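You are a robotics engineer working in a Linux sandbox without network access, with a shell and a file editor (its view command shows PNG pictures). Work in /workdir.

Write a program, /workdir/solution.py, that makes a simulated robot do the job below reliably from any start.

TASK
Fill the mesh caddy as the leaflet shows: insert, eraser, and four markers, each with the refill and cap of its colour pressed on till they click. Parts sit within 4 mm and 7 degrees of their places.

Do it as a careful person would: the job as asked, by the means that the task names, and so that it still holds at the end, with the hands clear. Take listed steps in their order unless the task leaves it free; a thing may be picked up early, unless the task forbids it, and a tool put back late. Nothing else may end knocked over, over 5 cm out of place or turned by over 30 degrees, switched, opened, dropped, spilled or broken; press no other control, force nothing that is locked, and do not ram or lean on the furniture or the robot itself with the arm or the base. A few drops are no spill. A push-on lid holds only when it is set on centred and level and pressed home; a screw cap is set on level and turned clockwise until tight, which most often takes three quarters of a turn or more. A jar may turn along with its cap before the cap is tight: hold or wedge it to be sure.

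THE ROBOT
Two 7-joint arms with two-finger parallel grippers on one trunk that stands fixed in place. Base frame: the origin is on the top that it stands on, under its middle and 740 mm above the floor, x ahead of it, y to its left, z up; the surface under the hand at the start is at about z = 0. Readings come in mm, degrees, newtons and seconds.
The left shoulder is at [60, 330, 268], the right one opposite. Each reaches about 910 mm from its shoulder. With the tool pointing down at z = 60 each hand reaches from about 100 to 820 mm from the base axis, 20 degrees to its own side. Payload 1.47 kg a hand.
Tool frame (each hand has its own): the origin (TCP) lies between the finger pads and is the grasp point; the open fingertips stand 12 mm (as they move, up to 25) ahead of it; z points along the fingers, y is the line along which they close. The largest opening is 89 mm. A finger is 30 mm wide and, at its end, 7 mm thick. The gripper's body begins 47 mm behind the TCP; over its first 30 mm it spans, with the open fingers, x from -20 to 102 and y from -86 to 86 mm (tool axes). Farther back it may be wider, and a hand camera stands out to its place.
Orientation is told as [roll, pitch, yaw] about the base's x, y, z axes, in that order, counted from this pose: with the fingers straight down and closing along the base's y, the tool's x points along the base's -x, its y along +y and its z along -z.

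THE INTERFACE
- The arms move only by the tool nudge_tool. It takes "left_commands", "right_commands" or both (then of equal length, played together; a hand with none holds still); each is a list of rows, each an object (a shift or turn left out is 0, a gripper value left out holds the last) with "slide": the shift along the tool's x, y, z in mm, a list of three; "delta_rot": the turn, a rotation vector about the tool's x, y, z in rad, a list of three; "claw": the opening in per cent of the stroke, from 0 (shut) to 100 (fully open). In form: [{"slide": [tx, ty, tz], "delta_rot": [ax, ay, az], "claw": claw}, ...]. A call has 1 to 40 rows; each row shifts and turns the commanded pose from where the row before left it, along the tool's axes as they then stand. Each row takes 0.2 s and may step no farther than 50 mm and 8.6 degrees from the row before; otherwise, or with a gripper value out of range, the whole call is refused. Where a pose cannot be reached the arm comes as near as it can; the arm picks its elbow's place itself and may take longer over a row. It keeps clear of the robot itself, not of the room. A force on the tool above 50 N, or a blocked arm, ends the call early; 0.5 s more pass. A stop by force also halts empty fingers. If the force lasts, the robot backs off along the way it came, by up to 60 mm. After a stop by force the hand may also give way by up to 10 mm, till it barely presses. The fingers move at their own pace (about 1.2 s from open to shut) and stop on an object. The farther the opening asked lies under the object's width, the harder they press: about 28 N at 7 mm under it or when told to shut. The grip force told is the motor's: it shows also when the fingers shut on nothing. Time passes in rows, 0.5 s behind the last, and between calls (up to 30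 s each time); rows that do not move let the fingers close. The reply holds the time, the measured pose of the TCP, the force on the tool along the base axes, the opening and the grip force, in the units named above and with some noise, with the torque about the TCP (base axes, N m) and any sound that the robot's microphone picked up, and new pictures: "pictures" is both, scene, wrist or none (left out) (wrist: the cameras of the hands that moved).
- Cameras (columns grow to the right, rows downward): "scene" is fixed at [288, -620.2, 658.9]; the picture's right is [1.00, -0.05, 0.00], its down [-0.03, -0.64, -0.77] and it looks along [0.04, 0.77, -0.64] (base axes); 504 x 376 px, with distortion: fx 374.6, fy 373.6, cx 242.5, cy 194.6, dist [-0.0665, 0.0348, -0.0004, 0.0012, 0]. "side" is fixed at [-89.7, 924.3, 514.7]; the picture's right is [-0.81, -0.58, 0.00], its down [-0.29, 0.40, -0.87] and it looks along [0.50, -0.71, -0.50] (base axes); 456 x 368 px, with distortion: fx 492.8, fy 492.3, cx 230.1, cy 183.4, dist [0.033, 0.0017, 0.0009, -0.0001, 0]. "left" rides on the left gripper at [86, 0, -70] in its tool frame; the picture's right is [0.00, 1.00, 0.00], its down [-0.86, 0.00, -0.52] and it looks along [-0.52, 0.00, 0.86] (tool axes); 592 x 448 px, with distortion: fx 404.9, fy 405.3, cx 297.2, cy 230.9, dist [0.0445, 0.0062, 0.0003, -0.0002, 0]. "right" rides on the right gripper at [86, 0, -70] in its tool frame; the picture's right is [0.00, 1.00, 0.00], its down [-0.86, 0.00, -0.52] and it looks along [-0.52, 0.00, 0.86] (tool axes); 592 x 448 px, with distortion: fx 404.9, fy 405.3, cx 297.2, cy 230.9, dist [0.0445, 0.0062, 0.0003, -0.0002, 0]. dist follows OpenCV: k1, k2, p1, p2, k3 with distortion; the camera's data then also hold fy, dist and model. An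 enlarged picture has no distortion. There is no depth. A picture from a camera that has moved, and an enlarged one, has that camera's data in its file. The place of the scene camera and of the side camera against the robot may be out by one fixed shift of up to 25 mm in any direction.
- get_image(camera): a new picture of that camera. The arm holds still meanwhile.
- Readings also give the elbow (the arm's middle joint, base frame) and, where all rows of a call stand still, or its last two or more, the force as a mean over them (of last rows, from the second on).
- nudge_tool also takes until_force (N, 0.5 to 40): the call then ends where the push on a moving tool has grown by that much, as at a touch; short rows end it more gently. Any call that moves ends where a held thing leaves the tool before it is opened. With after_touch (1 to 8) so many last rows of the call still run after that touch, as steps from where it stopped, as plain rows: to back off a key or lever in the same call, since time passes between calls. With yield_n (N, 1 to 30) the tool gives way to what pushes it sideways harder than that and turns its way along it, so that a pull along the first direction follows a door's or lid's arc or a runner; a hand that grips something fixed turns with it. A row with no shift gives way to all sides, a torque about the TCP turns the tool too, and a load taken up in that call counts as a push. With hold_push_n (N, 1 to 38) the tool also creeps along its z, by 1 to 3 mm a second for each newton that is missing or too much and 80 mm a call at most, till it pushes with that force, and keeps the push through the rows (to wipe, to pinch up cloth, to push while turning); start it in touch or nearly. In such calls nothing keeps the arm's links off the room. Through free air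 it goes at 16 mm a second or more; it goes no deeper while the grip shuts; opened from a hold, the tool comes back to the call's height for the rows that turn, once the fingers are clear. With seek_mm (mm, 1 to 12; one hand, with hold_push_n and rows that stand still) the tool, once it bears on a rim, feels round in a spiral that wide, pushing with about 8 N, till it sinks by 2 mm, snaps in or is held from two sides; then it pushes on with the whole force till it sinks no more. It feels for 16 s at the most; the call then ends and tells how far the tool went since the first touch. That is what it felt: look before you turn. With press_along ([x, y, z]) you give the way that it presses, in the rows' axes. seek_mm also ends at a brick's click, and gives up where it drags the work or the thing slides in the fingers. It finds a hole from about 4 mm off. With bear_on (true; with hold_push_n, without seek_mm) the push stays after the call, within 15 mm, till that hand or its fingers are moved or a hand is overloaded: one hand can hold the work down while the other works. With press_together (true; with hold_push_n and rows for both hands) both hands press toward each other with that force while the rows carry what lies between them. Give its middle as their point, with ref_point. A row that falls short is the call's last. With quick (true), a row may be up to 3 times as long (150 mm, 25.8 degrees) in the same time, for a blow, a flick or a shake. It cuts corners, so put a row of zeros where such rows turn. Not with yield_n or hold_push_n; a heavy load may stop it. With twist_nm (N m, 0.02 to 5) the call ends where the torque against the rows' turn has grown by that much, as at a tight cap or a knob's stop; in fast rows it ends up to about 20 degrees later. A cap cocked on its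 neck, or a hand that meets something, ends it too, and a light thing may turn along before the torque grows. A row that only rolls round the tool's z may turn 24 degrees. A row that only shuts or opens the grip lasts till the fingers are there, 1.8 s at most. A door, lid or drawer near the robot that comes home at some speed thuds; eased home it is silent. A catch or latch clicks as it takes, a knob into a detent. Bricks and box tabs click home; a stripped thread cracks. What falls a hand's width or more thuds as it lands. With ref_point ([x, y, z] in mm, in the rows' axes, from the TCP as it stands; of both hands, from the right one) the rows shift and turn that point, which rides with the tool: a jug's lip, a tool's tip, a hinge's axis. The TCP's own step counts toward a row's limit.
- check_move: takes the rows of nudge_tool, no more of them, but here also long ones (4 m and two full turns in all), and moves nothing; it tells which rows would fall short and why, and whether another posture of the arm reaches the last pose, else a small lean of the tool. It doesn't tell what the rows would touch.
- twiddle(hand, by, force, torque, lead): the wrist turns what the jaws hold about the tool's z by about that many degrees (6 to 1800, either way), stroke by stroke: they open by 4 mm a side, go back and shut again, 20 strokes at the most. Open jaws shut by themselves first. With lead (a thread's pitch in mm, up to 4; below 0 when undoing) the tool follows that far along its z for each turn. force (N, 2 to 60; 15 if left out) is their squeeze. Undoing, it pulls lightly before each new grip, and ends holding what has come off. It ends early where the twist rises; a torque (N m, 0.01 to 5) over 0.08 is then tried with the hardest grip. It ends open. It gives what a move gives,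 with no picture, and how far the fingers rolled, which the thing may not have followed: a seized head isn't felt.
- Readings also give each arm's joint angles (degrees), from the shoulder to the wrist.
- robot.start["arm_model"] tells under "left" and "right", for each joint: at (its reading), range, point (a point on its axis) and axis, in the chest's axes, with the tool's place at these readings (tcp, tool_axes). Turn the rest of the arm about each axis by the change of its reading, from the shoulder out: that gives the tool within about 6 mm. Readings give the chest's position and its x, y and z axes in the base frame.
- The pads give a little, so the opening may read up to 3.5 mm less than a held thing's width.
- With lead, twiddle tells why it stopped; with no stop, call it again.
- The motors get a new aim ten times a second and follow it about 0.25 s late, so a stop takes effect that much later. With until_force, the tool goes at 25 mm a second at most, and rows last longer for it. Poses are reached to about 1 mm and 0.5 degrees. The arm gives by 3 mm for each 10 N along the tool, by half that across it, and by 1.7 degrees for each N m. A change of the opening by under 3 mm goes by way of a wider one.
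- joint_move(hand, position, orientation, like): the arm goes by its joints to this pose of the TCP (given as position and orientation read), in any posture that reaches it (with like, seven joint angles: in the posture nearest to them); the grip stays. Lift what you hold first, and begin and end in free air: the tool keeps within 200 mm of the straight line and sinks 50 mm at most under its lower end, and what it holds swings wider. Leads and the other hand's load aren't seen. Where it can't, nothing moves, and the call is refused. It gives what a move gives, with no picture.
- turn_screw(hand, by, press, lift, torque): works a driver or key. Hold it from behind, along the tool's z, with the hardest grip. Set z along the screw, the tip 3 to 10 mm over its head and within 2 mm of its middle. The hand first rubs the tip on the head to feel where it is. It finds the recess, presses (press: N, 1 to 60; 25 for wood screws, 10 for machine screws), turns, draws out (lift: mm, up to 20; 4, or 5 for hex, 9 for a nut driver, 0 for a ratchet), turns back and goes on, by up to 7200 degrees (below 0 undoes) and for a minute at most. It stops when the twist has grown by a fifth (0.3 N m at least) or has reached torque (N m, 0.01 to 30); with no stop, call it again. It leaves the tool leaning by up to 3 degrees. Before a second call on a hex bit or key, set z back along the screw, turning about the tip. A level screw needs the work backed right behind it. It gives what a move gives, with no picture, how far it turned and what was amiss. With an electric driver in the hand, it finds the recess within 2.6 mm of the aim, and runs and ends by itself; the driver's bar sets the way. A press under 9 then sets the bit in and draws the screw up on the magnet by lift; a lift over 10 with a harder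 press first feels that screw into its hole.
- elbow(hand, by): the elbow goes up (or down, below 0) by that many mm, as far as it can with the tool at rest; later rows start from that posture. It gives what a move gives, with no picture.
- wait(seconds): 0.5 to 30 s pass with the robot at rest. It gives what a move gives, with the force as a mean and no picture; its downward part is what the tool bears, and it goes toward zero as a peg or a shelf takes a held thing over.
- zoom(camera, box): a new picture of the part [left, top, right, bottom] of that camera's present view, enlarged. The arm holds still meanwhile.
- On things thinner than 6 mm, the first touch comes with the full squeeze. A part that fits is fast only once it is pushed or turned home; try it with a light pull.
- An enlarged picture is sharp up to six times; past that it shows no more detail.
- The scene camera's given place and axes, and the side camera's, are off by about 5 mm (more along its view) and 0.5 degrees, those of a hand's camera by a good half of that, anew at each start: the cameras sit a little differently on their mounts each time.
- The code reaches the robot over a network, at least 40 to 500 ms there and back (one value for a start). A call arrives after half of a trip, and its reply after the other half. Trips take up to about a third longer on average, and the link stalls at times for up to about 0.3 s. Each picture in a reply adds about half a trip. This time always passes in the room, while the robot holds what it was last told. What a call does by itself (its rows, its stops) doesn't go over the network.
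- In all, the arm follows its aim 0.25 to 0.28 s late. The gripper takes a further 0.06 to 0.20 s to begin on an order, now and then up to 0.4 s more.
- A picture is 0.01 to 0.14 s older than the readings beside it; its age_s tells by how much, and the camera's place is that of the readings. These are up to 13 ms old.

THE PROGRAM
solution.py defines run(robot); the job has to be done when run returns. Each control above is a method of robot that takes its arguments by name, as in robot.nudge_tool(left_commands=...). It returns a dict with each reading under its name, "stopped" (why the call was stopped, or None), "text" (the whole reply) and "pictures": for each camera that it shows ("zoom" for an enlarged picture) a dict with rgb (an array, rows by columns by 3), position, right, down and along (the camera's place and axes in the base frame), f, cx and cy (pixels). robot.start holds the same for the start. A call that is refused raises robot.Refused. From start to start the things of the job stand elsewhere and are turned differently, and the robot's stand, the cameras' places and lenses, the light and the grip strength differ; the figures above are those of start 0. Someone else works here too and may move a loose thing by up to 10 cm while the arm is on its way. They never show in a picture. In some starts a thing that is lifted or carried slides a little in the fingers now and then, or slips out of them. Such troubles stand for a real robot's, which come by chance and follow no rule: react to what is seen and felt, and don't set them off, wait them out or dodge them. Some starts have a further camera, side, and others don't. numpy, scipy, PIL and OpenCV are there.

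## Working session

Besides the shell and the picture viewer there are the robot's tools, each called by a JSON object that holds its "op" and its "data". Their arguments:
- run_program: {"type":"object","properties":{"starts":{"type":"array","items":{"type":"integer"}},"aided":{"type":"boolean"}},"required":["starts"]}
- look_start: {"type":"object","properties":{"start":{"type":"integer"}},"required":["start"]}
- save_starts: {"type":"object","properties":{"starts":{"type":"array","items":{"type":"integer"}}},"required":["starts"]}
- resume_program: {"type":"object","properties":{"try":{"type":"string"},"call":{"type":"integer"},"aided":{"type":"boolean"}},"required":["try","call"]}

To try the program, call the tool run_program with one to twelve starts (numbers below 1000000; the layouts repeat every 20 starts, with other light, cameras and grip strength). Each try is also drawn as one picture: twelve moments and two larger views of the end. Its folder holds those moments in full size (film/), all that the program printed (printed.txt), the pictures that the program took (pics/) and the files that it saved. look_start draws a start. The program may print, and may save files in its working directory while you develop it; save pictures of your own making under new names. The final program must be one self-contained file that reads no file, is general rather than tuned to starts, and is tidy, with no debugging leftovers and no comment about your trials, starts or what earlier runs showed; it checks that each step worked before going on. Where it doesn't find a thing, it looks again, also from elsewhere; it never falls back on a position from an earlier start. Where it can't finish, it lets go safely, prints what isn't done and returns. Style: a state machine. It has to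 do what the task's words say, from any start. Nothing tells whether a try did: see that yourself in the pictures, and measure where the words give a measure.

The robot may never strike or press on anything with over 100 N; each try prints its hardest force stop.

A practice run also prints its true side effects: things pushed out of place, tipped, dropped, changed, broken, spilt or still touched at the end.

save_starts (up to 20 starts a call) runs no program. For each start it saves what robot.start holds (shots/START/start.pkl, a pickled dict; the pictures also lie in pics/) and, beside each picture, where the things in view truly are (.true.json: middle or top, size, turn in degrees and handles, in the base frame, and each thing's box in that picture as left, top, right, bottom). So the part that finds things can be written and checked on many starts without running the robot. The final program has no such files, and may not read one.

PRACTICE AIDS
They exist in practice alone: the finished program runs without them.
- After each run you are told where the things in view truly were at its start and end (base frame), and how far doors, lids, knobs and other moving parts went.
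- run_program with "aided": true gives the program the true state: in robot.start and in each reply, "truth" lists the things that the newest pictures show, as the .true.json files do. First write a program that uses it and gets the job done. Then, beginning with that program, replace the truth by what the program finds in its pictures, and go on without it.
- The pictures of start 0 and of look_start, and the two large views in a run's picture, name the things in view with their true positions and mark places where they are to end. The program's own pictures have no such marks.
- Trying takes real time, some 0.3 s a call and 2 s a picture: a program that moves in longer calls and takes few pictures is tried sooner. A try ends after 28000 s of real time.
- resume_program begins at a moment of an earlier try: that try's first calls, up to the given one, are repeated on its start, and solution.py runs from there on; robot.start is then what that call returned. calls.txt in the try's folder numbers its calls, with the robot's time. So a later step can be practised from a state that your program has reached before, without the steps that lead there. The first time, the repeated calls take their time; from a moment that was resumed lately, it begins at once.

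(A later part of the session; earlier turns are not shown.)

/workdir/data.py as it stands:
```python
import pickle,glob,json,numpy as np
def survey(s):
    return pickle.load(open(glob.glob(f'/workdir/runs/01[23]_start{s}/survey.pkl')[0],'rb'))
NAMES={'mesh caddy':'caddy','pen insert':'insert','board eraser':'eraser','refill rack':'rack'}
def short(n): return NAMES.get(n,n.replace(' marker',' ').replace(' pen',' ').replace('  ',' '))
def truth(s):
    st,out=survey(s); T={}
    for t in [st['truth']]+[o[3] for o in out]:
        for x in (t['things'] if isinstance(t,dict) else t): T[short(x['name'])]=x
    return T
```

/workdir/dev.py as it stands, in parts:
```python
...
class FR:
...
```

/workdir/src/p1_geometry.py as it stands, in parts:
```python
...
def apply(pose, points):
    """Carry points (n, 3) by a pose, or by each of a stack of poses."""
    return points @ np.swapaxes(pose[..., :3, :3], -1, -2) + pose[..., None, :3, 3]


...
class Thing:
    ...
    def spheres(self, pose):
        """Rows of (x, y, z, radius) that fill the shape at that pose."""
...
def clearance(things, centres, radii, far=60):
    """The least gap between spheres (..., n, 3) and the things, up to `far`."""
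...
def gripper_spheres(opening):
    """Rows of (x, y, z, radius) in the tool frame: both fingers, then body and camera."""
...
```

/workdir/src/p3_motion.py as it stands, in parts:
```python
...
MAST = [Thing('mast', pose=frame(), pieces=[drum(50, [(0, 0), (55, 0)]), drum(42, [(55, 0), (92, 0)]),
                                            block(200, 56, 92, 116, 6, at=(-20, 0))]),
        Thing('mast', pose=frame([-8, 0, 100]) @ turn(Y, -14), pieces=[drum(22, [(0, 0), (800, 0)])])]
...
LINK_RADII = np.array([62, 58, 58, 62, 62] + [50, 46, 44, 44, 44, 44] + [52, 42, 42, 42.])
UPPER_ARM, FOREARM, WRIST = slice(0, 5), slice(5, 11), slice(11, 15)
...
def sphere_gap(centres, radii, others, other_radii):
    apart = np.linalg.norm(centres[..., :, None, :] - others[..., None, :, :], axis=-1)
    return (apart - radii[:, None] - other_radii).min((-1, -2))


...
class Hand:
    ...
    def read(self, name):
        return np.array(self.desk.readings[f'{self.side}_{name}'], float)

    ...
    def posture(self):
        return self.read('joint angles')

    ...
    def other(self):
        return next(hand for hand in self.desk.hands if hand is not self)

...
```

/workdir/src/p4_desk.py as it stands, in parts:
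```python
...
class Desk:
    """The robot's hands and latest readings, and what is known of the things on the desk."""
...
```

```bash
cd /workdir && cat src/x_log.py src/x_snap.py dev.py rep.py mkresume.py dry.py show.py
```

```text
# ---- dev logging (never in the final file)
import time, pickle, traceback
_moves = []; _snaps = []; _RESUME = None
def _plain(r): return {k: v for k, v in r.items() if k not in ('pictures', 'text', 'truth', 'arm_model')}
_L = open('log.txt', 'w'); _truth = {}; _views = []; _T0 = time.time()
_NAMES = {'mesh caddy': 'caddy', 'pen insert': 'insert', 'board eraser': 'eraser', 'refill rack': 'rack'}
def _short(n): return _NAMES.get(n, n.replace(' marker', ' ').replace(' pen', ' ').replace('  ', ' '))
def log(*a): print(*a, file=_L, flush=True)
def _r(v, n=1): return str(np.round(np.asarray(v, float), n).tolist()).replace(' ', '')
def _err(th):
    t = _truth.get(th.name)
    if t is None or th.pose is None: return ''
    e = th.centre - t['centre']
    if th.kind in ROUND: extra = f"tilt {angle_between(th.axis, Z):.1f}/{t['tilt']}"
    else: extra = f"yaw {(np.degrees(np.arctan2(th.pose[1,0], th.pose[0,0])) - t['yaw'] + 90) % 180 - 90:.1f} tilt {t['tilt']}"
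    return f'ERR{_r(e)} {extra}'
class _Robot:
    def __init__(s, robot): s._r = robot; s.n = 0; s.start = robot.start; s.Refused = robot.Refused; s.pic = 0; s.last = robot.start
    def __getattr__(s, name):
        def f(**k):
            before = s.last
            try: r = getattr(s._r, name)(**k)
            except s.Refused as e:
                log('    REFUSED', name, str(e)[:60], _r(k.get('position', 0), 0), _r(k.get('like', 0), 0))
                if name == 'joint_move': _moves.append((s.n, k, _plain(before), None))
                raise
            s.n += 1
            if 'left_position' in r: s.last = r
            if name == 'joint_move':
                _moves.append((s.n, k, _plain(before), _plain(r))); q = np.array(r[k['hand'] + '_joint angles']); way = np.abs(q - before[k['hand'] + '_joint angles']).max()
                if np.abs(q - k['like']).max() > 12 or r['clock'] - before['clock'] > 3 + way / 25: log(f"    #{s.n} ODD joint_move {r['clock'] - before['clock']:.1f}s from {_r(before[k['hand'] + '_joint angles'], 0)} like {_r(k['like'], 0)} got {_r(q, 0)}")
            if name == 'zoom':
                _truth.clear(); _truth.update({_short(t['name']): t for t in r.get('truth') or []}); s.pic += 1
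            if r.get('stopped') or r.get('heard'): log(f'    #{s.n} {name} t={r.get("clock")} stopped={str(r.get("stopped"))[:110]} heard={r.get("heard")}')
            if 'would fall short' in r['text'] or 'out of reach' in r['text']: log('    TEXT', r['text'][-300:].replace('\n', ' '))
            return r
        return f
def _wrap(cls, name, after):
    f = getattr(cls, name)
    def g(self, *a, **k):
        r = f(self, *a, **k); after(self, r, *a, **k); return r
    setattr(cls, name, g)
def _save(hand, view, *a):
    d = hand.desk
    _views.append(dict(n=d.robot.pic, call=d.robot.n, side=hand.side, reported=view.reported, mount=hand.mount, opening=hand.opening, focal=view.focal, centre=view.centre,
                       hold=hand.hold if hand.load else None, load=hand.load and hand.load.name, things={t.name: t.pose for t in d.known()}, truth=dict(_truth),
                       png=cv2.imencode('.png', np.clip(view.rgb * 120, 0, 255).astype(np.uint8))[1]))
_wrap(Hand, 'view', _save)
_wrap(Desk, 'refine', lambda s, m, th, v, sp: log(f'    v{s.robot.pic} refine {th.name} {_r(m, 2)} {_r(th.centre) if th.pose is not None else None} {_err(th)}'))
_f = Desk.refine_hold
def _rh(s, view):
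    h0 = view.hand.hold; e0 = _err(view.load); r = _f(s, view)
    log(f'    v{s.robot.pic} hold {r:.2f} change {_r(untwist(view.hand.hold @ inverse(h0))[[0, 2, 4]])} before {e0} after {_err(view.load)}'); return r
Desk.refine_hold = _rh
_wrap(Desk, 'calibrate', lambda s, r, h: log(f'    mount {h.side} {_r(untwist(h.mount), 2)} {_err(s.insert)}'))
_wrap(Desk, 'search', lambda s, r, v, n: log('    search', len(v), 'unknown', [t.name for t in s.unknown()]))
_wrap(Desk, 'review', lambda s, r, v: r and log(f'    v{s.robot.pic} gone', [t.name for t in r]))
_wrap(Hand, 'settle', lambda s, r, p: log(f'    settle {_r((apply(s.aim, p) - apply(s.pose, p))[0])}'))
def _state(name):
    f = getattr(Job, name)
    def g(self):
        h = self.hand; d = self.desk
        info = f"{self.step.part.name} {h.side} w={h.opening} F={_r(h.read('ft_force'))}" if h else ''
        if name in ('lower', 'press', 'release') and h.load: info += f' over={self.height_over_seat():.1f} misses={self.misses}'
        if name in ('lift', 'align') and h.load: a = h.hold[:3, 2]; info += f' lean={np.degrees(np.arctan2(a[0], -a[2])):.0f}'
        log(f"#{d.robot.n} t={d.readings['clock']} r={time.time() - _T0:.0f} {name} {info}")
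        _snaps.append(_snapshot(self, name))
        try: return f(self)
        except Trouble as e: log('  TROUBLE', e); raise
    setattr(Job, name, g)
for _n in ('survey', 'choose', 'calibrate', 'approach', 'examine', 'measure', 'put_down', 'grip', 'lift', 'carry', 'align', 'lower', 'press', 'release', 'inspect', 'recover', 'finish', 'give_up'):
    if hasattr(Job, _n): _state(_n)
def run(robot):
    r = _Robot(robot)
    try:
        if _RESUME:
            import base64, zlib
            start, snap = pickle.loads(zlib.decompress(base64.b64decode(_RESUME)))
            r.start = {**robot.start, **snap['readings'], **start, 'pictures': {k: {'rgb': np.zeros(v)} for k, v in start['shapes'].items()}}; r.n = snap['call']; r.last = r.start
            job = Job(r); _restore(job, snap); job.begin = getattr(job, snap['state']); job.run()
        else: Job(r).run()
    except Exception: log(traceback.format_exc()); print('CRASH', traceback.format_exc()[-400:])
    pickle.dump(_views, open('views.pkl', 'wb'))
    start = {k: r.start[k] for k in ('arm_model', 'chest position', 'chest axes')}; start['shapes'] = {k: v['rgb'].shape for k, v in r.start['pictures'].items()}
    pickle.dump((start, _snaps, _moves), open('snaps.pkl', 'wb'))


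# ---- dev snapshots (never in the final file)
def _enc(v, d):
    if isinstance(v, Thing): return ('T', d.things.index(v))
    if isinstance(v, Hand): return ('H', d.hands.index(v))
    if isinstance(v, tuple) and hasattr(v, '_fields'): return ('N', type(v).__name__, [_enc(x, d) for x in v])
    if isinstance(v, dict): return ('D', [(_enc(a, d), _enc(b, d)) for a, b in v.items()])
    if isinstance(v, (list, tuple, set)): return ('L', type(v).__name__, [_enc(x, d) for x in v])
    if isinstance(v, np.ndarray): return ('A', v.tolist())
    return ('V', v.item() if isinstance(v, np.generic) else v)
def _dec(v, d):
    k = v[0]
    if k == 'T': return d.things[v[1]]
    if k == 'H': return d.hands[v[1]]
    if k == 'N': return globals()[v[1]](*[_dec(x, d) for x in v[2]])
    if k == 'D': return {_dec(a, d): _dec(b, d) for a, b in v[1]}
    if k == 'L': return {'list': list, 'tuple': tuple, 'set': set}[v[1]](_dec(x, d) for x in v[2])
    return np.array(v[1]) if k == 'A' else v[1]
def _snapshot(job, state):
    d = job.desk; pick = lambda o, skip: {k: _enc(v, d) for k, v in vars(o).items() if k not in skip and not callable(v)}
    return dict(state=state, call=d.robot.n, readings={k: v for k, v in d.readings.items() if k not in ('pictures', 'text', 'truth', 'arm_model')},
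                job=pick(job, ('desk', 'stages')), desk=pick(d, ('robot', 'readings', 'views')), poses=[_enc(t.pose, d) for t in d.things],
                hands=[pick(h, ('desk', 'arm', 'random')) for h in d.hands])
def _restore(job, snap):
    d = job.desk
    for o, part in ((job, snap['job']), (d, snap['desk']), *zip(d.hands, snap['hands'])):
        for k, v in part.items(): setattr(o, k, _dec(v, d))
    for t, p in zip(d.things, snap['poses']): t.pose = _dec(p, d)
    d.readings = {**d.readings, **snap['readings']}
import sys,time,pickle; sys.path.insert(0,'/workdir')
from data import *
import cv2
for _f in ('p1_geometry','p2_vision','p3_motion','p4_desk','p5_job'): exec(compile(open(f'/workdir/src/{_f}.py').read(),f'/workdir/src/{_f}.py','exec'))
class FH:
    def __init__(s,side): s.side=side; s.mount=np.eye(4); s.opening=88.8; s.calibrated=False; s.load=None
def load_views(s):
    st,out=survey(s); H={k:FH(k) for k in ('left','right')}
    return [View(o[2],H[o[0]]) for o in out],H,st
def true_thing(n,t):
    kind=n.split()[-1]; col={'caddy':'black','insert':'black','eraser':'yellow','rack':'white','leaflet':'white'}.get(kind,n.split()[0])
    th=Thing(kind,col); c=np.array(t['centre'])
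    if kind=='leaflet':
        th.pose=frame([c[0],c[1],0])@turn(Z,t['yaw'])@frame([0,-96.5,6])@turn(X,LT); return th
    R=turn(Z,t['yaw'])@turn(X,t['tilt'])
    th.pose=frame(c)@R@frame(-th.middle); return th
def draw(view,things,others=(),k=2):
    im=cv2.resize(np.clip(view.rgb[...,::-1]*140,0,255).astype(np.uint8),None,fx=k,fy=k,interpolation=cv2.INTER_CUBIC)
    al=[t for t in list(things)+list(others) if t.pose is not None]
    for t in things:
        if t.pose is None: continue
        o=view.outline(t,[x for x in al if x is not t])
        if len(o.points)==0: continue
        px=view.project(apply(t.pose,o.points)); e,f=view.edges(t,o,3)
        for p,q,ff in zip(px,e,f):
            ok=ff and np.linalg.norm(p-q)<1.5
            cv2.circle(im,tuple(((p+.5)*k*16-8).astype(int)),12,(0,255,0) if ok else (0,0,255),-1,cv2.LINE_AA,4)
    for pc in view.fingers.pieces:
        h=cv2.convexHull((view.project(apply(view.fingers.pose,pc.vertices))*k).astype(np.int32)); cv2.polylines(im,[h],True,(255,255,0),1)
    return im
COLS=[Thing('column',pose=frame([60,y,0]),pieces=[drum(66,[(0,0),(15,0)]),drum(48,[(15,0),(268,0)])]) for y in (330,-330)]
LT=60
def crop(view,th,others,px=300,k=None):
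    p=view.project(apply(th.pose,th.vertices)); c=(p.min(0)+p.max(0))/2; r=np.ptp(p,axis=0).max()/2+12
    k=px/(2*r); im=draw(view,[th],others,k=k)
    return cv2.getRectSubPix(im,(px,px),tuple(map(float,(c+.5)*k)))
import glob
KIND=lambda n:(n.split()[-1],{'caddy':'black','insert':'black','eraser':'yellow','rack':'white','leaflet':'white'}.get(n,n.split()[0]))
def logged(run):
    """views of a logged run: dict n -> View with .things (belief), .true, .rec"""
    out={}
    for r in pickle.load(open(glob.glob(f'/workdir/runs/{run}/views.pkl')[0],'rb')):
        h=FH(r['side']); h.mount=r['mount']; h.opening=r['opening']; h.calibrated=not np.allclose(h.mount,np.eye(4))
        if r['load']: h.load=Thing(*KIND(r['load'])); h.hold=r['hold']
        P=r['reported']; rgb=cv2.imdecode(r['png'],1)
        v=View(dict(position=P[:3,3],right=P[:3,0],down=P[:3,1],along=P[:3,2],f=r['focal'],cx=r['centre'][0],cy=r['centre'][1],rgb=rgb),h)
        v.rgb=rgb.astype(np.float32)/120; v.rec=r
        v.things={n:Thing(*KIND(n),p) for n,p in r['things'].items()}
        v.true={n:true_thing(n,t) for n,t in r['truth'].items() if 'box' not in n}
        out[r['n']]=v
    return out
def sheet(ims,cols,name='v/a.png'):
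    ims=list(ims)
    while len(ims)%cols: ims.append(ims[0]*0)
    cv2.imwrite('/workdir/'+name,np.vstack([np.hstack(ims[i:i+cols]) for i in range(0,len(ims),cols)]))
exec(open('/workdir/src/x_snap.py').read())
class FR:
    class Refused(Exception): pass
def snap_job(run,call,state=None):
    start,snaps,_=pickle.load(open(glob.glob(f'/workdir/runs/{run}/snaps.pkl')[0],'rb'))
    snap=[s for s in snaps if s['call']==call and state in (None,s['state'])][0]
    r=FR(); r.start={**start,**snap['readings']}; job=Job(r); _restore(job,snap); return job
"""rep.py RUN: one short block per start"""
import sys,glob,re
for d in sorted(glob.glob(f'/workdir/runs/{sys.argv[1]}_start*'),key=lambda p:int(p.split('start')[-1])):
    try: L=open(d+'/log.txt').read().splitlines()
    except OSError: continue
    states=[l for l in L if l.startswith('#')]
    print('==',d.split('/')[-1],states[-1][:40],'refused',sum('REFUSED' in l for l in L),'odd',sum('ODD' in l for l in L),'misses',sum(' lower ' in l and 'misses=0' not in l for l in L))
    last=''
    for l in L:
        if l.startswith('#'): last=' '.join(l.split()[:1]+l.split()[3:7])
        elif 'TROUBLE' in l or 'Error' in l or 'held thing left' in l or ('heard=' in l and 'heard=None' not in l and 'heard=snap' not in l): print('  ',last,'|',l.strip()[:130])
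"""mkresume.py RUN CALL [state]: build solution.py that goes on from that snapshot"""
import sys,pickle,base64,zlib,subprocess
start,snaps,_=pickle.load(open(f'/workdir/runs/{sys.argv[1]}/snaps.pkl','rb'))
snap=[s for s in snaps if s['call']==int(sys.argv[2]) and (len(sys.argv)<4 or s['state']==sys.argv[3])][0]
subprocess.run(['/workdir/build.sh','src/x_snap.py','src/x_log.py',*sys.argv[4:]])
open('/workdir/solution.py','a').write(f"_RESUME = {base64.b64encode(zlib.compress(pickle.dumps((start,snap),2))).decode()!r}\n")
print('resumes',snap['state'],'at',snap['call'])
exec(open('/workdir/dev.py').read())
class FR:
    class Refused(Exception): pass
def lean_of(T,axis): return round(np.degrees(np.arctan2(T[:3,0]@axis,-T[:3,2]@axis)))
for s in map(int,sys.argv[1:]):
    st,out=survey(s); T=truth(s); r=FR(); r.start=st; job=Job(r); d=job.desk
    for t in d.things:
        if t.name in T: t.pose=true_thing(t.name,T[t.name]).pose
        else: print('no truth',t.name)
    msg=[]; t0=time.time()
    while True:
        steps=job.open_steps()
        if not steps: break
        for step in steps:
            w=job.best_way(step)
            if w: break
            msg.append('!'+step.part.name)
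        if not w:
            w=job.way_round(step); msg.append(f'ASIDE {w and (w[0].side,w[2][:3,3].round(),w[2][:3,2].round(1))}')
            if w: step.part.pose=w[2]; continue
        if w:
            h,pl,_=w; hold=inverse(pl[0].path[-1])@step.part.pose
            se=job.plan_seating(h,step,hold)
            drop=(inverse(step.base.pose@step.seat)@se[0].path[-1]@hold)[2,3] if se else -1
            msg.append(f"{step.part.name[:3]}{step.part.kind[0].upper()}:{h.side[0]}{lean_of(pl[0].path[-1],step.part.axis)}/{pl[0].cost:.0f}/{se[0].cost if se else -1:.0f}"+(f"^{drop:.0f}" if abs(drop)>.5 else ''))
        d.seat(step.part,step.base,step.seat); job.done.add(step.part)
    print(s,f'{time.time()-t0:.0f}s',' '.join(msg),flush=True)
exec(open('/workdir/dev.py').read())
V=logged(sys.argv[1]); ims=[]; k=1 if len(sys.argv)>3 else 2
for n in map(int,sys.argv[2:]):
    v=V[n]; im=draw(v,list(v.things.values())+([v.load] if v.load else []),MAST+COLS,k=k); cv2.putText(im,str(n),(5,20),0,.7,(255,255,255),2); ims.append(im)
sheet(ims,min(2,len(ims)))
```

```bash
cd /workdir && ls && python3 rep.py 020 && grep -h REFUSED runs/020_start*/log.txt | cut -c1-130 | sort | uniq -c | sort -rn | head -30
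```

```text
__pycache__
build.sh
cal1.py
cal_right0.npy
data.py
dev.py
dims.py
dry.py
ed.py
explore_base.py
kin0.py
lib0.py
m1.py
m2.py
mkresume.py
mont.py
mounts.pkl
pics
probe_base.py
rect.py
rep.py
runs
shots
show.py
solution.py
src
start0
summ.py
v
== 020_start0 #693 t=1188.0 r=1083 finish eraser left  refused 1 odd 13 misses 1
== 020_start1 #810 t=1253.0 r=1171 give_up eraser left refused 98 odd 5 misses 0
   #623 carry black cap right | TROUBLE the right arm finds no way to the work
   #624 carry black cap right | TROUBLE the right arm finds no way to the work
   #667 approach eraser left w=88.5 | TROUBLE the left arm finds no way to the work
   #683 approach eraser left w=88.3 | TROUBLE the left arm finds no way to the work
   #702 approach eraser left w=88.5 | TROUBLE the left arm finds no way to the work
   #718 approach eraser left w=88.4 | TROUBLE the left arm finds no way to the work
   #736 approach eraser left w=88.4 | TROUBLE the left arm finds no way to the work
   #752 approach eraser left w=88.3 | TROUBLE the left arm finds no way to the work
   #769 approach eraser left w=88.6 | TROUBLE the left arm finds no way to the work
   #787 approach eraser left w=88.4 | TROUBLE the left arm finds no way to the work
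   #803 approach eraser left w=88.4 | TROUBLE the left arm finds no way to the work
== 020_start2 #1155 t=1838.5 r=1684 put_down eraser le refused 65 odd 9 misses 0
   #494 approach blue cap left | TROUBLE the left arm finds no way to the work
   #509 approach blue cap left | TROUBLE the left arm finds no way to the work
   #543 lift blue cap left | TROUBLE the left hand was held up
   #545 put_down blue cap left | TROUBLE the left arm finds no way to the work
   #709 carry eraser left w=50.1 | TROUBLE the caddy is not where it was
   #774 carry eraser left w=49.9 | TROUBLE the caddy is not where it was
   #827 carry eraser left w=49.9 | TROUBLE the caddy is not where it was
   #880 carry eraser left w=50.3 | TROUBLE the caddy is not where it was
   #936 carry eraser left w=49.8 | TROUBLE the caddy is not where it was
   #993 carry eraser left w=49.9 | TROUBLE the caddy is not where it was
   #1042 carry eraser left w=50.0 | TROUBLE the caddy is not where it was
   #1099 carry eraser left w=49.7 | TROUBLE the caddy is not where it was
   #1151 carry eraser left w=50.1 | TROUBLE the caddy is not where it was
   #1155 put_down eraser left w=50.1 | TROUBLE the left arm finds no way to the work
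== 020_start4 #683 t=1086.2 r=1029 finish eraser right refused 0 odd 4 misses 1
   #453 approach green cap right | TROUBLE the green cap is not where it was
== 020_start5 #762 t=1350.5 r=1232 finish eraser left  refused 0 odd 9 misses 0
   #80 lift insert left w=46.2 | #82 nudge_tool t=156.0 stopped=stopped in row 6 (left hand): the held thing left the tool; the commanded pose is now the measured 
   #80 lift insert left w=46.2 | TROUBLE the left hand was held up
   #324 align black barrel left | TROUBLE the insert is not where it was
   #337 carry black barrel left | TROUBLE the black barrel has slid in the fingers
== 020_start6 #785 t=1355.8 r=1214 finish eraser left  refused 0 odd 11 misses 0
   #78 carry insert right w=45.9 | TROUBLE the insert has slid in the fingers
   #116 carry insert right w=45.8 | TROUBLE the insert has slid in the fingers
   #159 carry insert right w=46.3 | TROUBLE the insert has slid in the fingers
   #279 carry green barrel left | TROUBLE the green barrel has slid in the fingers
== 020_start7 #656 t=989.5 r=994 finish eraser left w= refused 0 odd 3 misses 0
== 020_start8 #665 t=964.7 r=976 finish eraser left w= refused 0 odd 5 misses 0
== 020_start9 #688 t=1110.1 r=1050 finish eraser left  refused 7 odd 5 misses 0
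== 020_start10 #1240 t=2321.1 r=2313 put_down eraser le refused 1 odd 15 misses 22
   #644 carry eraser left w=50.2 | TROUBLE the caddy is not where it was
   #696 carry eraser left w=49.9 | TROUBLE the caddy is not where it was
   #748 carry eraser left w=50.0 | TROUBLE the caddy is not where it was
   #914 lower eraser left w=50.0 | TROUBLE the eraser does not go into the caddy
   #1060 lower eraser left w=50.0 | TROUBLE the eraser does not go into the caddy
   #1101 carry eraser left w=49.9 | TROUBLE the caddy is not where it was
   #1105 survey eraser left w=49.9 | TROUBLE the caddy is nowhere to be seen
   #1180 carry eraser left w=50.1 | TROUBLE the caddy is not where it was
   #1236 carry eraser left w=50.0 | TROUBLE the caddy is not where it was
   #1240 put_down eraser left w=50.0 | TROUBLE the left arm finds no way to the work
== 020_start11 #665 t=1037.9 r=1019 finish eraser right refused 0 odd 5 misses 0
== 020_start12 #683 t=970.6 r=956 finish eraser left w= refused 13 odd 5 misses 0
     38     REFUSED joint_move it found no way there; nothing moved [170.0,399.0,191.0] [-106.0,-57.0,35.0,159.0,-150.0,-75.0,86.0]
      7     REFUSED joint_move it found no way there; nothing moved [207.0,-261.0,199.0] [71.0,33.0,0.0,77.0,15.0,76.0,68.0]
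      6     REFUSED joint_move it found no way there; nothing moved [207.0,-260.0,199.0] [71.0,29.0,0.0,84.0,16.0,69.0,81.0]
      6     REFUSED joint_move it found no way there; nothing moved [206.0,-258.0,199.0] [71.0,25.0,0.0,90.0,17.0,63.0,95.0]
      6     REFUSED joint_move it found no way there; nothing moved [202.0,-255.0,199.0] [74.0,18.0,0.0,103.0,10.0,46.0,144.0]
      5     REFUSED joint_move it found no way there; nothing moved [207.0,-265.0,199.0] [72.0,41.0,0.0,62.0,10.0,88.0,42.0]
      5     REFUSED joint_move it found no way there; nothing moved [207.0,-263.0,199.0] [71.0,37.0,0.0,70.0,13.0,82.0,55.0]
      3     REFUSED joint_move it found no way there; nothing moved [206.0,-263.0,200.0] [71.0,36.0,0.0,70.0,13.0,82.0,55.0]
      3     REFUSED joint_move it found no way there; nothing moved [206.0,-261.0,200.0] [71.0,32.0,0.0,77.0,15.0,76.0,68.0]
      3     REFUSED joint_move it found no way there; nothing moved [205.0,-258.0,200.0] [71.0,25.0,0.0,90.0,16.0,63.0,95.0]
      2     REFUSED joint_move it found no way there; nothing moved [206.0,-259.0,200.0] [71.0,28.0,0.0,84.0,16.0,69.0,81.0]
      2     REFUSED joint_move it found no way there; nothing moved [205.0,-264.0,200.0] [72.0,41.0,0.0,63.0,10.0,88.0,42.0]
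      2     REFUSED joint_move it found no way there; nothing moved [201.0,-255.0,200.0] [74.0,17.0,0.0,103.0,10.0,46.0,145.0]
      2     REFUSED joint_move it found no way there; nothing moved [166.0,-32.0,233.0] [115.0,-49.0,-35.0,161.0,-72.0,44.0,-106.0]
      1     REFUSED joint_move it found no way there; nothing moved [650.0,8.0,448.0] [37.0,5.0,-11.0,102.0,-100.0,11.0,-25.0]
      1     REFUSED joint_move it found no way there; nothing moved [634.0,16.0,589.0] [46.0,3.0,-8.0,92.0,-88.0,42.0,-33.0]
      1     REFUSED joint_move it found no way there; nothing moved [596.0,-52.0,425.0] [43.0,3.0,-12.0,107.0,-93.0,6.0,-26.0]
      1     REFUSED joint_move it found no way there; nothing moved [585.0,212.0,430.0] [5.0,-20.0,13.0,129.0,97.0,4.0,55.0]
      1     REFUSED joint_move it found no way there; nothing moved [569.0,-91.0,449.0] [53.0,3.0,-8.0,104.0,-87.0,31.0,-31.0]
      1     REFUSED joint_move it found no way there; nothing moved [549.0,-9.0,353.0] [41.0,-4.0,-11.0,122.0,-93.0,7.0,-26.0]
      1     REFUSED joint_move it found no way there; nothing moved [549.0,-65.0,444.0] [48.0,-3.0,-9.0,112.0,-93.0,17.0,-36.0]
      1     REFUSED joint_move it found no way there; nothing moved [526.0,-86.0,326.0] [53.0,3.0,-8.0,116.0,-74.0,27.0,-24.0]
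      1     REFUSED joint_move it found no way there; nothing moved [521.0,-71.0,438.0] [50.0,-6.0,-13.0,116.0,-90.0,7.0,-25.0]
      1     REFUSED joint_move it found no way there; nothing moved [515.0,-29.0,253.0] [43.0,3.0,-13.0,123.0,-103.0,-3.0,-33.0]
      1     REFUSED joint_move it found no way there; nothing moved [515.0,-12.0,296.0] [51.0,-5.0,-11.0,129.0,-96.0,22.0,-41.0]
      1     REFUSED joint_move it found no way there; nothing moved [514.0,-29.0,198.0] [46.0,7.0,-6.0,126.0,-91.0,21.0,-31.0]
      1     REFUSED joint_move it found no way there; nothing moved [501.0,-64.0,462.0] [57.0,-11.0,-10.0,117.0,-78.0,29.0,-23.0]
      1     REFUSED joint_move it found no way there; nothing moved [477.0,-80.0,486.0] [54.0,-36.0,-16.0,137.0,72.0,7.0,-36.0]
      1     REFUSED joint_move it found no way there; nothing moved [470.0,-14.0,407.0] [62.0,-25.0,-16.0,138.0,70.0,-1.0,-43.0]
      1     REFUSED joint_move it found no way there; nothing moved [459.0,-74.0,378.0] [49.0,-11.0,-7.0,127.0,-90.0,8.0,-22.0]
```

```bash
cd /workdir && cat > an_moves.py <<'E'
exec(open('/workdir/dev.py').read())
rows=[]
for d in sorted(glob.glob('/workdir/runs/%s_start*'%sys.argv[1])):
    try: start,snaps,moves=pickle.load(open(d+'/snaps.pkl','rb'))
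    except OSError: continue
    seen=set()
    for n,k,b,a in moves:
        key=(k['hand'],tuple(np.round(k['like'],-1)),tuple(np.round(b[k['hand']+'_joint angles'],-1)))
        if key in seen: continue
        seen.add(key)
        r=FR(); r.start={**start,**b}; desk=Desk(r); h=desk.hands[k['hand']=='right']
        q=np.array([k['like']]); sp=gripper_spheres(h.opening)
        tools,links=h.arm.links(q); hand,radii=apply(tools,sp[:,:3]),sp[:,3]
        outer=np.concatenate([links[:,5:],hand],1); orad=np.r_[LINK_RADII[5:],radii]
        ot,ol=h.other.arm.links(h.other.posture[None]); ob=h.other.spheres()[-12:]
        g=[clearance([h.arm.column],outer,orad,200)[0],clearance(MAST,outer,orad,200)[0],clearance([h.other.arm.column],outer,orad,300)[0],
           sphere_gap(outer[:,5:],orad[5:],links[:,:3],LINK_RADII[:3]-8)[0],sphere_gap(hand,radii,links[:,FOREARM],LINK_RADII[FOREARM])[0],
           sphere_gap(np.concatenate([links,hand],1),np.r_[LINK_RADII,radii],np.concatenate([ol,apply(ot,ob[:,:3])],1),np.r_[LINK_RADII,ob[:,3]])[0]]
        load=b[k['hand']+'_grasp_force']>5
        odd=a is not None and (np.abs(np.array(a[k['hand']+'_joint angles'])-q[0]).max()>12)
        rows.append((d.split('start')[-1],n,k['hand'][0],a is None,odd,load,h.posture,q[0],np.array(g),a and a['clock']-b['clock']))
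pickle.dump(rows,open('/workdir/v/moves.pkl','wb'))
for r in rows:
    if r[3] and not (r[5] and (r[6][5]*r[7][5]<0 or abs(r[7][5])<12)): print(r[0],r[1],r[2],'load' if r[5] else '-',r[6].round().astype(int).tolist(),r[7].round().astype(int).tolist(),r[8].round().astype(int).tolist())
ok=[r for r in rows if not r[3]]
G=np.array([r[8] for r in ok]); print(len(ok),'accepted; lowest gaps'); 
for i in range(6): print(i,np.sort(G[:,i])[:14].round())
print('accepted with load and J6 crossing',[(r[0],r[1],round(r[6][5]),round(r[7][5]),r[4],round(r[9],1)) for r in ok if r[5] and (r[6][5]*r[7][5]<0)])
E
python3 an_moves.py 020
```

```text
0 198 r load [51, 35, 4, 80, 28, 75, -112] [54, -6, 0, 137, 125, 17, 46] [200, 200, 293, 211, 116, 279]
1 608 r - [-13, -25, 24, 128, -98, -26, 3] [-45, -51, 35, 155, -152, -72, 3] [45, 103, 300, 40, 64, 323]
1 624 r load [78, -40, -25, 142, 106, -28, -56] [77, -38, -18, 131, 68, -14, -38] [200, 200, 300, 227, 108, 365]
1 668 l - [-22, -35, 14, 152, -64, -23, 35] [-106, -57, 35, 159, -150, -75, 86] [37, 200, 300, 27, 60, 276]
1 670 l - [-85, -54, 29, 156, -124, -56, 69] [-106, -57, 35, 159, -150, -75, 86] [37, 200, 300, 27, 60, 276]
1 671 l - [-93, -57, 31, 162, -137, -60, 79] [-103, -59, 34, 163, -144, -67, 82] [39, 200, 300, 33, 67, 266]
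1 671 l - [-93, -57, 31, 162, -137, -60, 79] [-100, -62, 31, 161, -143, -61, 81] [60, 200, 300, 53, 72, 257]
1 685 l - [-48, -33, 24, 134, -102, -27, 107] [-106, -57, 35, 159, -150, -75, 86] [37, 200, 300, 27, 60, 276]
1 687 l - [-87, -49, 31, 148, -134, -54, 91] [-106, -57, 35, 159, -150, -75, 86] [37, 200, 300, 27, 60, 276]
1 688 l - [-92, -51, 32, 152, -140, -65, 90] [-100, -55, 34, 155, -145, -73, 88] [67, 200, 300, 57, 62, 270]
1 690 l - [-98, -55, 34, 152, -145, -67, 91] [-106, -57, 35, 159, -150, -75, 86] [37, 200, 300, 27, 60, 276]
1 690 l - [-98, -55, 34, 152, -145, -67, 91] [-91, -56, 36, 155, -147, -69, 89] [67, 198, 300, 58, 65, 262]
1 703 l - [-23, -25, 15, 134, -74, 5, -29] [-106, -57, 35, 159, -150, -75, 86] [37, 200, 300, 27, 60, 276]
1 704 l - [-62, -41, 24, 148, -114, -34, 25] [-106, -57, 35, 159, -150, -75, 86] [37, 200, 300, 27, 60, 276]
1 705 l - [-89, -58, 28, 161, -133, -50, 55] [-106, -57, 35, 159, -150, -75, 86] [37, 200, 300, 27, 60, 276]
1 705 l - [-89, -58, 28, 161, -133, -50, 55] [-88, -55, 28, 165, -141, -59, 67] [48, 190, 300, 42, 74, 264]
1 706 l - [-100, -53, 33, 152, -142, -62, 68] [-106, -57, 35, 159, -150, -75, 86] [37, 200, 300, 27, 60, 276]
1 719 l - [-28, -22, 18, 125, -79, -2, 120] [-106, -57, 35, 159, -150, -75, 86] [37, 200, 300, 27, 60, 276]
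1 720 l - [-73, -36, 29, 145, -117, -39, 98] [-106, -57, 35, 159, -150, -75, 86] [37, 200, 300, 27, 60, 276]
1 721 l - [-91, -44, 33, 147, -133, -51, 97] [-106, -57, 35, 159, -150, -75, 86] [37, 200, 300, 27, 60, 276]
1 722 l - [-99, -47, 28, 148, -140, -61, 90] [-106, -52, 30, 152, -145, -69, 86] [86, 200, 300, 75, 65, 281]
1 723 l - [-102, -54, 31, 148, -144, -66, 91] [-105, -58, 34, 151, -147, -71, 89] [85, 200, 300, 74, 63, 274]
1 737 l - [-33, -26, 15, 127, -78, 0, -31] [-106, -57, 35, 159, -150, -75, 86] [37, 200, 300, 27, 60, 277]
1 738 l - [-68, -40, 24, 154, -113, -43, 22] [-106, -57, 35, 159, -150, -75, 86] [37, 200, 300, 27, 60, 277]
1 739 l - [-89, -48, 28, 158, -133, -57, 52] [-106, -57, 35, 159, -150, -75, 86] [37, 200, 300, 27, 60, 277]
1 740 l - [-104, -54, 31, 151, -138, -67, 74] [-106, -57, 35, 159, -150, -75, 86] [37, 200, 300, 27, 60, 277]
1 740 l - [-104, -54, 31, 151, -138, -67, 74] [-109, -57, 35, 157, -144, -70, 77] [69, 200, 300, 61, 65, 281]
1 754 l - [-56, -40, 22, 148, -102, -22, 110] [-106, -57, 35, 159, -150, -75, 86] [37, 200, 300, 27, 60, 277]
1 756 l - [-86, -56, 30, 158, -131, -60, 95] [-106, -57, 35, 159, -150, -75, 86] [37, 200, 300, 27, 60, 277]
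1 757 l - [-89, -64, 32, 157, -143, -66, 93] [-106, -57, 35, 159, -150, -75, 86] [37, 200, 300, 27, 60, 277]
1 757 l - [-89, -64, 32, 157, -143, -66, 93] [-94, -63, 31, 164, -147, -60, 90] [40, 192, 300, 34, 73, 250]
1 757 l - [-89, -64, 32, 157, -143, -66, 93] [-83, -61, 32, 159, -144, -76, 87] [48, 154, 300, 37, 59, 255]
1 771 l - [-56, -35, 22, 139, -100, -21, 9] [-106, -57, 35, 159, -150, -75, 86] [37, 200, 300, 27, 60, 277]
1 772 l - [-80, -58, 29, 142, -130, -41, 44] [-106, -57, 35, 159, -150, -75, 86] [37, 200, 300, 27, 60, 277]
1 774 l - [-102, -62, 34, 149, -142, -62, 74] [-106, -57, 35, 159, -150, -75, 86] [37, 200, 300, 27, 60, 277]
1 774 l - [-102, -62, 34, 149, -142, -62, 74] [-106, -54, 37, 162, -144, -66, 87] [43, 200, 300, 37, 68, 279]
1 775 l - [-108, -56, 35, 153, -144, -64, 80] [-109, -54, 35, 156, -147, -68, 84] [65, 200, 300, 57, 66, 285]
1 788 l - [-24, -26, 19, 127, -76, 2, 118] [-106, -57, 35, 159, -150, -75, 86] [37, 200, 300, 27, 60, 277]
1 790 l - [-79, -55, 30, 153, -127, -55, 96] [-106, -57, 35, 159, -150, -75, 86] [37, 200, 300, 27, 60, 277]
1 790 l - [-79, -55, 30, 153, -127, -55, 96] [-83, -53, 32, 160, -137, -65, 94] [67, 182, 300, 61, 69, 270]
1 791 l - [-95, -68, 34, 158, -143, -61, 92] [-106, -57, 35, 159, -150, -75, 86] [37, 200, 300, 27, 60, 277]
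1 791 l - [-95, -68, 34, 158, -143, -61, 92] [-99, -58, 33, 162, -145, -64, 93] [42, 200, 300, 35, 70, 265]
1 805 l - [-54, -40, 20, 138, -98, -26, 5] [-106, -57, 35, 159, -150, -75, 86] [37, 200, 300, 27, 60, 277]
1 807 l - [-85, -47, 30, 150, -138, -62, 61] [-106, -57, 35, 159, -150, -75, 86] [37, 200, 300, 27, 60, 277]
1 808 l - [-98, -49, 31, 150, -140, -65, 73] [-106, -52, 33, 153, -143, -69, 81] [87, 200, 300, 77, 65, 282]
1 809 l - [-97, -49, 28, 154, -140, -66, 78] [-106, -57, 35, 159, -150, -75, 86] [37, 200, 300, 27, 60, 277]
1 810 l - [-102, -59, 32, 148, -149, -64, 83] [-106, -57, 35, 159, -150, -75, 86] [37, 200, 300, 27, 60, 277]
2 427 r - [-18, -37, 1, 154, -113, -20, 104] [-37, -30, 0, 158, -166, -61, 109] [34, 200, 300, 27, 72, 411]
2 494 l - [56, -10, 2, 131, 0, 60, -17] [71, 29, 0, 84, 16, 69, 81] [200, 200, 93, 293, 100, 76]
2 494 l - [56, -10, 2, 131, 0, 60, -17] [71, 25, 0, 90, 17, 63, 95] [200, 200, 93, 287, 103, 76]
2 494 l - [56, -10, 2, 131, 0, 60, -17] [71, 33, 0, 77, 15, 76, 68] [200, 200, 88, 299, 98, 76]
2 494 l - [56, -10, 2, 131, 0, 60, -17] [71, 37, 0, 70, 13, 82, 55] [200, 197, 85, 304, 96, 72]
2 494 l - [56, -10, 2, 131, 0, 60, -17] [72, 41, 0, 62, 10, 88, 42] [200, 190, 73, 308, 95, 61]
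2 494 l - [56, -10, 2, 131, 0, 60, -17] [74, 18, 0, 103, 10, 46, 144] [200, 186, 77, 270, 116, 65]
2 496 l - [64, 15, 2, 100, 11, 63, 49] [71, 29, 0, 84, 16, 69, 81] [200, 200, 93, 293, 100, 76]
2 497 l - [68, 11, 5, 99, 14, 56, 63] [72, 14, 1, 96, 17, 56, 78] [200, 197, 69, 280, 106, 51]
2 499 l - [63, 34, 2, 86, 13, 77, 70] [71, 33, 0, 77, 15, 76, 68] [200, 200, 88, 299, 98, 76]
2 499 l - [63, 34, 2, 86, 13, 77, 70] [70, 25, 1, 81, 15, 76, 67] [200, 200, 80, 295, 97, 64]
2 501 l - [62, 32, 3, 73, 14, 80, 56] [72, 41, 0, 62, 10, 88, 42] [200, 190, 73, 308, 95, 61]
2 502 l - [60, 17, 3, 94, 11, 57, 103] [74, 18, 0, 103, 10, 46, 144] [200, 186, 77, 270, 116, 65]
2 503 l - [61, 26, -1, 91, 12, 64, 92] [71, 29, 0, 84, 16, 69, 81] [200, 200, 93, 293, 100, 76]
2 505 l - [70, 26, 0, 90, 11, 55, 96] [71, 25, 0, 90, 17, 63, 95] [200, 200, 93, 287, 103, 76]
2 507 l - [66, 25, 0, 82, 14, 76, 78] [71, 33, 0, 77, 15, 76, 68] [200, 200, 88, 299, 98, 76]
2 509 l - [76, 39, -2, 80, 13, 82, 64] [71, 37, 0, 70, 13, 82, 55] [200, 197, 85, 304, 96, 72]
2 509 l - [76, 39, -2, 80, 13, 82, 64] [76, 41, -2, 64, 12, 80, 59] [200, 171, 51, 307, 96, 34]
2 509 l - [76, 39, -2, 80, 13, 82, 64] [75, 24, -2, 91, 8, 66, 104] [200, 188, 77, 285, 102, 61]
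2 509 l - [76, 39, -2, 80, 13, 82, 64] [71, 33, 0, 77, 15, 76, 68] [200, 200, 88, 299, 98, 76]
2 509 l - [76, 39, -2, 80, 13, 82, 64] [71, 29, 0, 84, 16, 69, 81] [200, 200, 93, 293, 100, 76]
2 509 l - [76, 39, -2, 80, 13, 82, 64] [71, 25, 0, 90, 17, 63, 95] [200, 200, 93, 287, 103, 76]
2 509 l - [76, 39, -2, 80, 13, 82, 64] [72, 41, 0, 62, 10, 88, 42] [200, 190, 73, 308, 95, 61]
2 509 l - [76, 39, -2, 80, 13, 82, 64] [74, 18, 0, 103, 10, 46, 144] [200, 186, 77, 270, 116, 65]
2 511 l - [66, 23, 0, 76, 13, 77, 71] [71, 33, 0, 77, 15, 76, 68] [200, 200, 88, 299, 98, 76]
2 512 l - [68, 18, 2, 83, 17, 75, 76] [70, 19, 3, 86, 18, 72, 80] [200, 200, 70, 291, 99, 56]
2 512 l - [68, 18, 2, 83, 17, 75, 76] [71, 27, 1, 71, 18, 67, 69] [200, 200, 83, 303, 102, 53]
2 513 l - [66, 24, -1, 84, 19, 67, 89] [71, 25, 0, 90, 17, 63, 95] [200, 200, 93, 287, 103, 76]
2 515 l - [71, 33, -2, 63, 15, 81, 57] [72, 41, 0, 62, 10, 88, 42] [200, 190, 73, 308, 95, 61]
2 517 l - [66, 20, -1, 93, 10, 54, 112] [74, 18, 0, 103, 10, 46, 144] [200, 186, 77, 270, 116, 65]
2 518 l - [71, 28, 0, 88, 7, 59, 101] [73, 32, -1, 83, 10, 66, 86] [200, 192, 79, 294, 102, 65]
2 518 l - [71, 28, 0, 88, 7, 59, 101] [76, 28, -1, 80, 10, 56, 94] [200, 183, 72, 296, 106, 34]
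2 519 l - [68, 37, 0, 88, 10, 68, 85] [71, 37, 0, 70, 13, 82, 55] [200, 197, 85, 304, 96, 72]
2 521 l - [68, 23, 1, 89, 17, 60, 94] [71, 25, 0, 90, 17, 63, 95] [200, 200, 93, 287, 103, 76]
2 523 l - [68, 36, -2, 83, 11, 76, 56] [72, 41, 0, 62, 10, 88, 42] [200, 190, 73, 308, 95, 61]
2 525 l - [70, 24, 1, 94, 10, 49, 113] [71, 25, 0, 90, 17, 63, 95] [200, 200, 93, 287, 103, 76]
2 525 l - [70, 24, 1, 94, 10, 49, 113] [71, 29, 0, 84, 16, 69, 81] [200, 200, 93, 293, 100, 76]
2 525 l - [70, 24, 1, 94, 10, 49, 113] [71, 33, 0, 77, 15, 76, 68] [200, 200, 88, 299, 98, 76]
2 525 l - [70, 24, 1, 94, 10, 49, 113] [71, 37, 0, 70, 13, 82, 55] [200, 197, 85, 304, 96, 72]
2 525 l - [70, 24, 1, 94, 10, 49, 113] [73, 19, 0, 100, 14, 51, 126] [200, 194, 85, 275, 111, 74]
2 525 l - [70, 24, 1, 94, 10, 49, 113] [76, 20, -2, 87, 13, 56, 102] [200, 190, 68, 290, 106, 45]
2 527 l - [64, 34, 2, 85, 13, 60, 85] [71, 29, 0, 84, 16, 69, 81] [200, 200, 93, 293, 100, 76]
2 528 l - [61, 28, 1, 84, 11, 61, 78] [71, 33, 0, 77, 15, 76, 68] [200, 200, 88, 299, 98, 76]
2 545 l load [69, 36, 3, 73, 11, 79, 55] [71, 32, 0, 77, 15, 76, 68] [200, 200, 89, 299, 98, 74]
2 545 l load [69, 36, 3, 73, 11, 79, 55] [71, 28, 0, 84, 16, 69, 81] [200, 200, 92, 293, 100, 74]
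2 545 l load [69, 36, 3, 73, 11, 79, 55] [71, 36, 0, 70, 13, 82, 55] [200, 197, 85, 304, 96, 71]
2 545 l load [69, 36, 3, 73, 11, 79, 55] [71, 25, 0, 90, 16, 63, 95] [200, 200, 93, 286, 103, 74]
2 545 l load [69, 36, 3, 73, 11, 79, 55] [72, 41, 0, 63, 10, 88, 42] [200, 190, 74, 308, 95, 62]
2 545 l load [69, 36, 3, 73, 11, 79, 55] [74, 17, 0, 103, 10, 46, 145] [200, 185, 78, 270, 116, 65]
2 546 l load [72, 37, -2, 76, 12, 77, 61] [71, 32, 0, 77, 15, 76, 68] [200, 200, 89, 299, 98, 74]
2 546 l load [72, 37, -2, 76, 12, 77, 61] [72, 36, -2, 76, 16, 69, 70] [200, 195, 89, 300, 101, 75]
2 548 l load [67, 36, -2, 75, 13, 78, 54] [71, 36, 0, 70, 13, 82, 55] [200, 197, 85, 304, 96, 71]
2 550 l load [72, 33, -2, 87, 15, 68, 81] [71, 25, 0, 90, 16, 63, 95] [200, 200, 93, 286, 103, 74]
2 551 l load [64, 40, 0, 77, 11, 79, 59] [72, 41, 0, 63, 10, 88, 42] [200, 190, 74, 308, 95, 62]
2 551 l load [64, 40, 0, 77, 11, 79, 59] [73, 24, -2, 87, 15, 70, 87] [200, 200, 90, 290, 100, 61]
2 552 l load [67, 36, 1, 80, 10, 88, 62] [71, 32, 0, 77, 15, 76, 68] [200, 200, 89, 299, 98, 74]
2 554 l load [65, 38, 1, 81, 14, 80, 78] [71, 28, 0, 84, 16, 69, 81] [200, 200, 92, 293, 100, 74]
2 556 l load [64, 42, 2, 71, 14, 88, 60] [71, 36, 0, 70, 13, 82, 55] [200, 197, 85, 304, 96, 71]
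2 557 l load [73, 37, 1, 86, 13, 68, 76] [71, 25, 0, 90, 16, 63, 95] [200, 200, 93, 286, 103, 74]
2 557 l load [73, 37, 1, 86, 13, 68, 76] [73, 35, 0, 70, 10, 73, 60] [200, 191, 88, 304, 101, 58]
2 559 l load [71, 23, 0, 101, 11, 61, 119] [74, 17, 0, 103, 10, 46, 145] [200, 185, 78, 270, 116, 65]
2 650 r load [20, 27, -35, 133, -169, -86, -12] [9, 0, 0, 131, -144, -58, -117] [199, 200, 300, 193, 75, 453]
1264 accepted; lowest gaps
0 [35. 41. 43. 44. 45. 45. 46. 51. 51. 54. 69. 69. 71. 71.]
1 [33. 36. 48. 70. 70. 76. 78. 79. 80. 80. 82. 82. 82. 82.]
2 [ 63.  63.  79.  85.  85.  88.  88.  92.  92.  94.  97.  98. 101. 103.]
3 [30. 36. 41. 42. 42. 45. 45. 59. 63. 64. 66. 66. 68. 69.]
4 [51. 52. 53. 54. 56. 62. 62. 63. 66. 66. 66. 66. 67. 68.]
5 [55. 58. 61. 66. 68. 71. 72. 74. 75. 76. 77. 78. 78. 78.]
accepted with load and J6 crossing [('1', 626, -18, 4, np.False_, 1.6), ('10', 198, -5, 30, np.False_, 2.6), ('12', 200, 0, 31, np.False_, 2.1), ('9', 246, -29, 5, np.True_, 3.1)]
```

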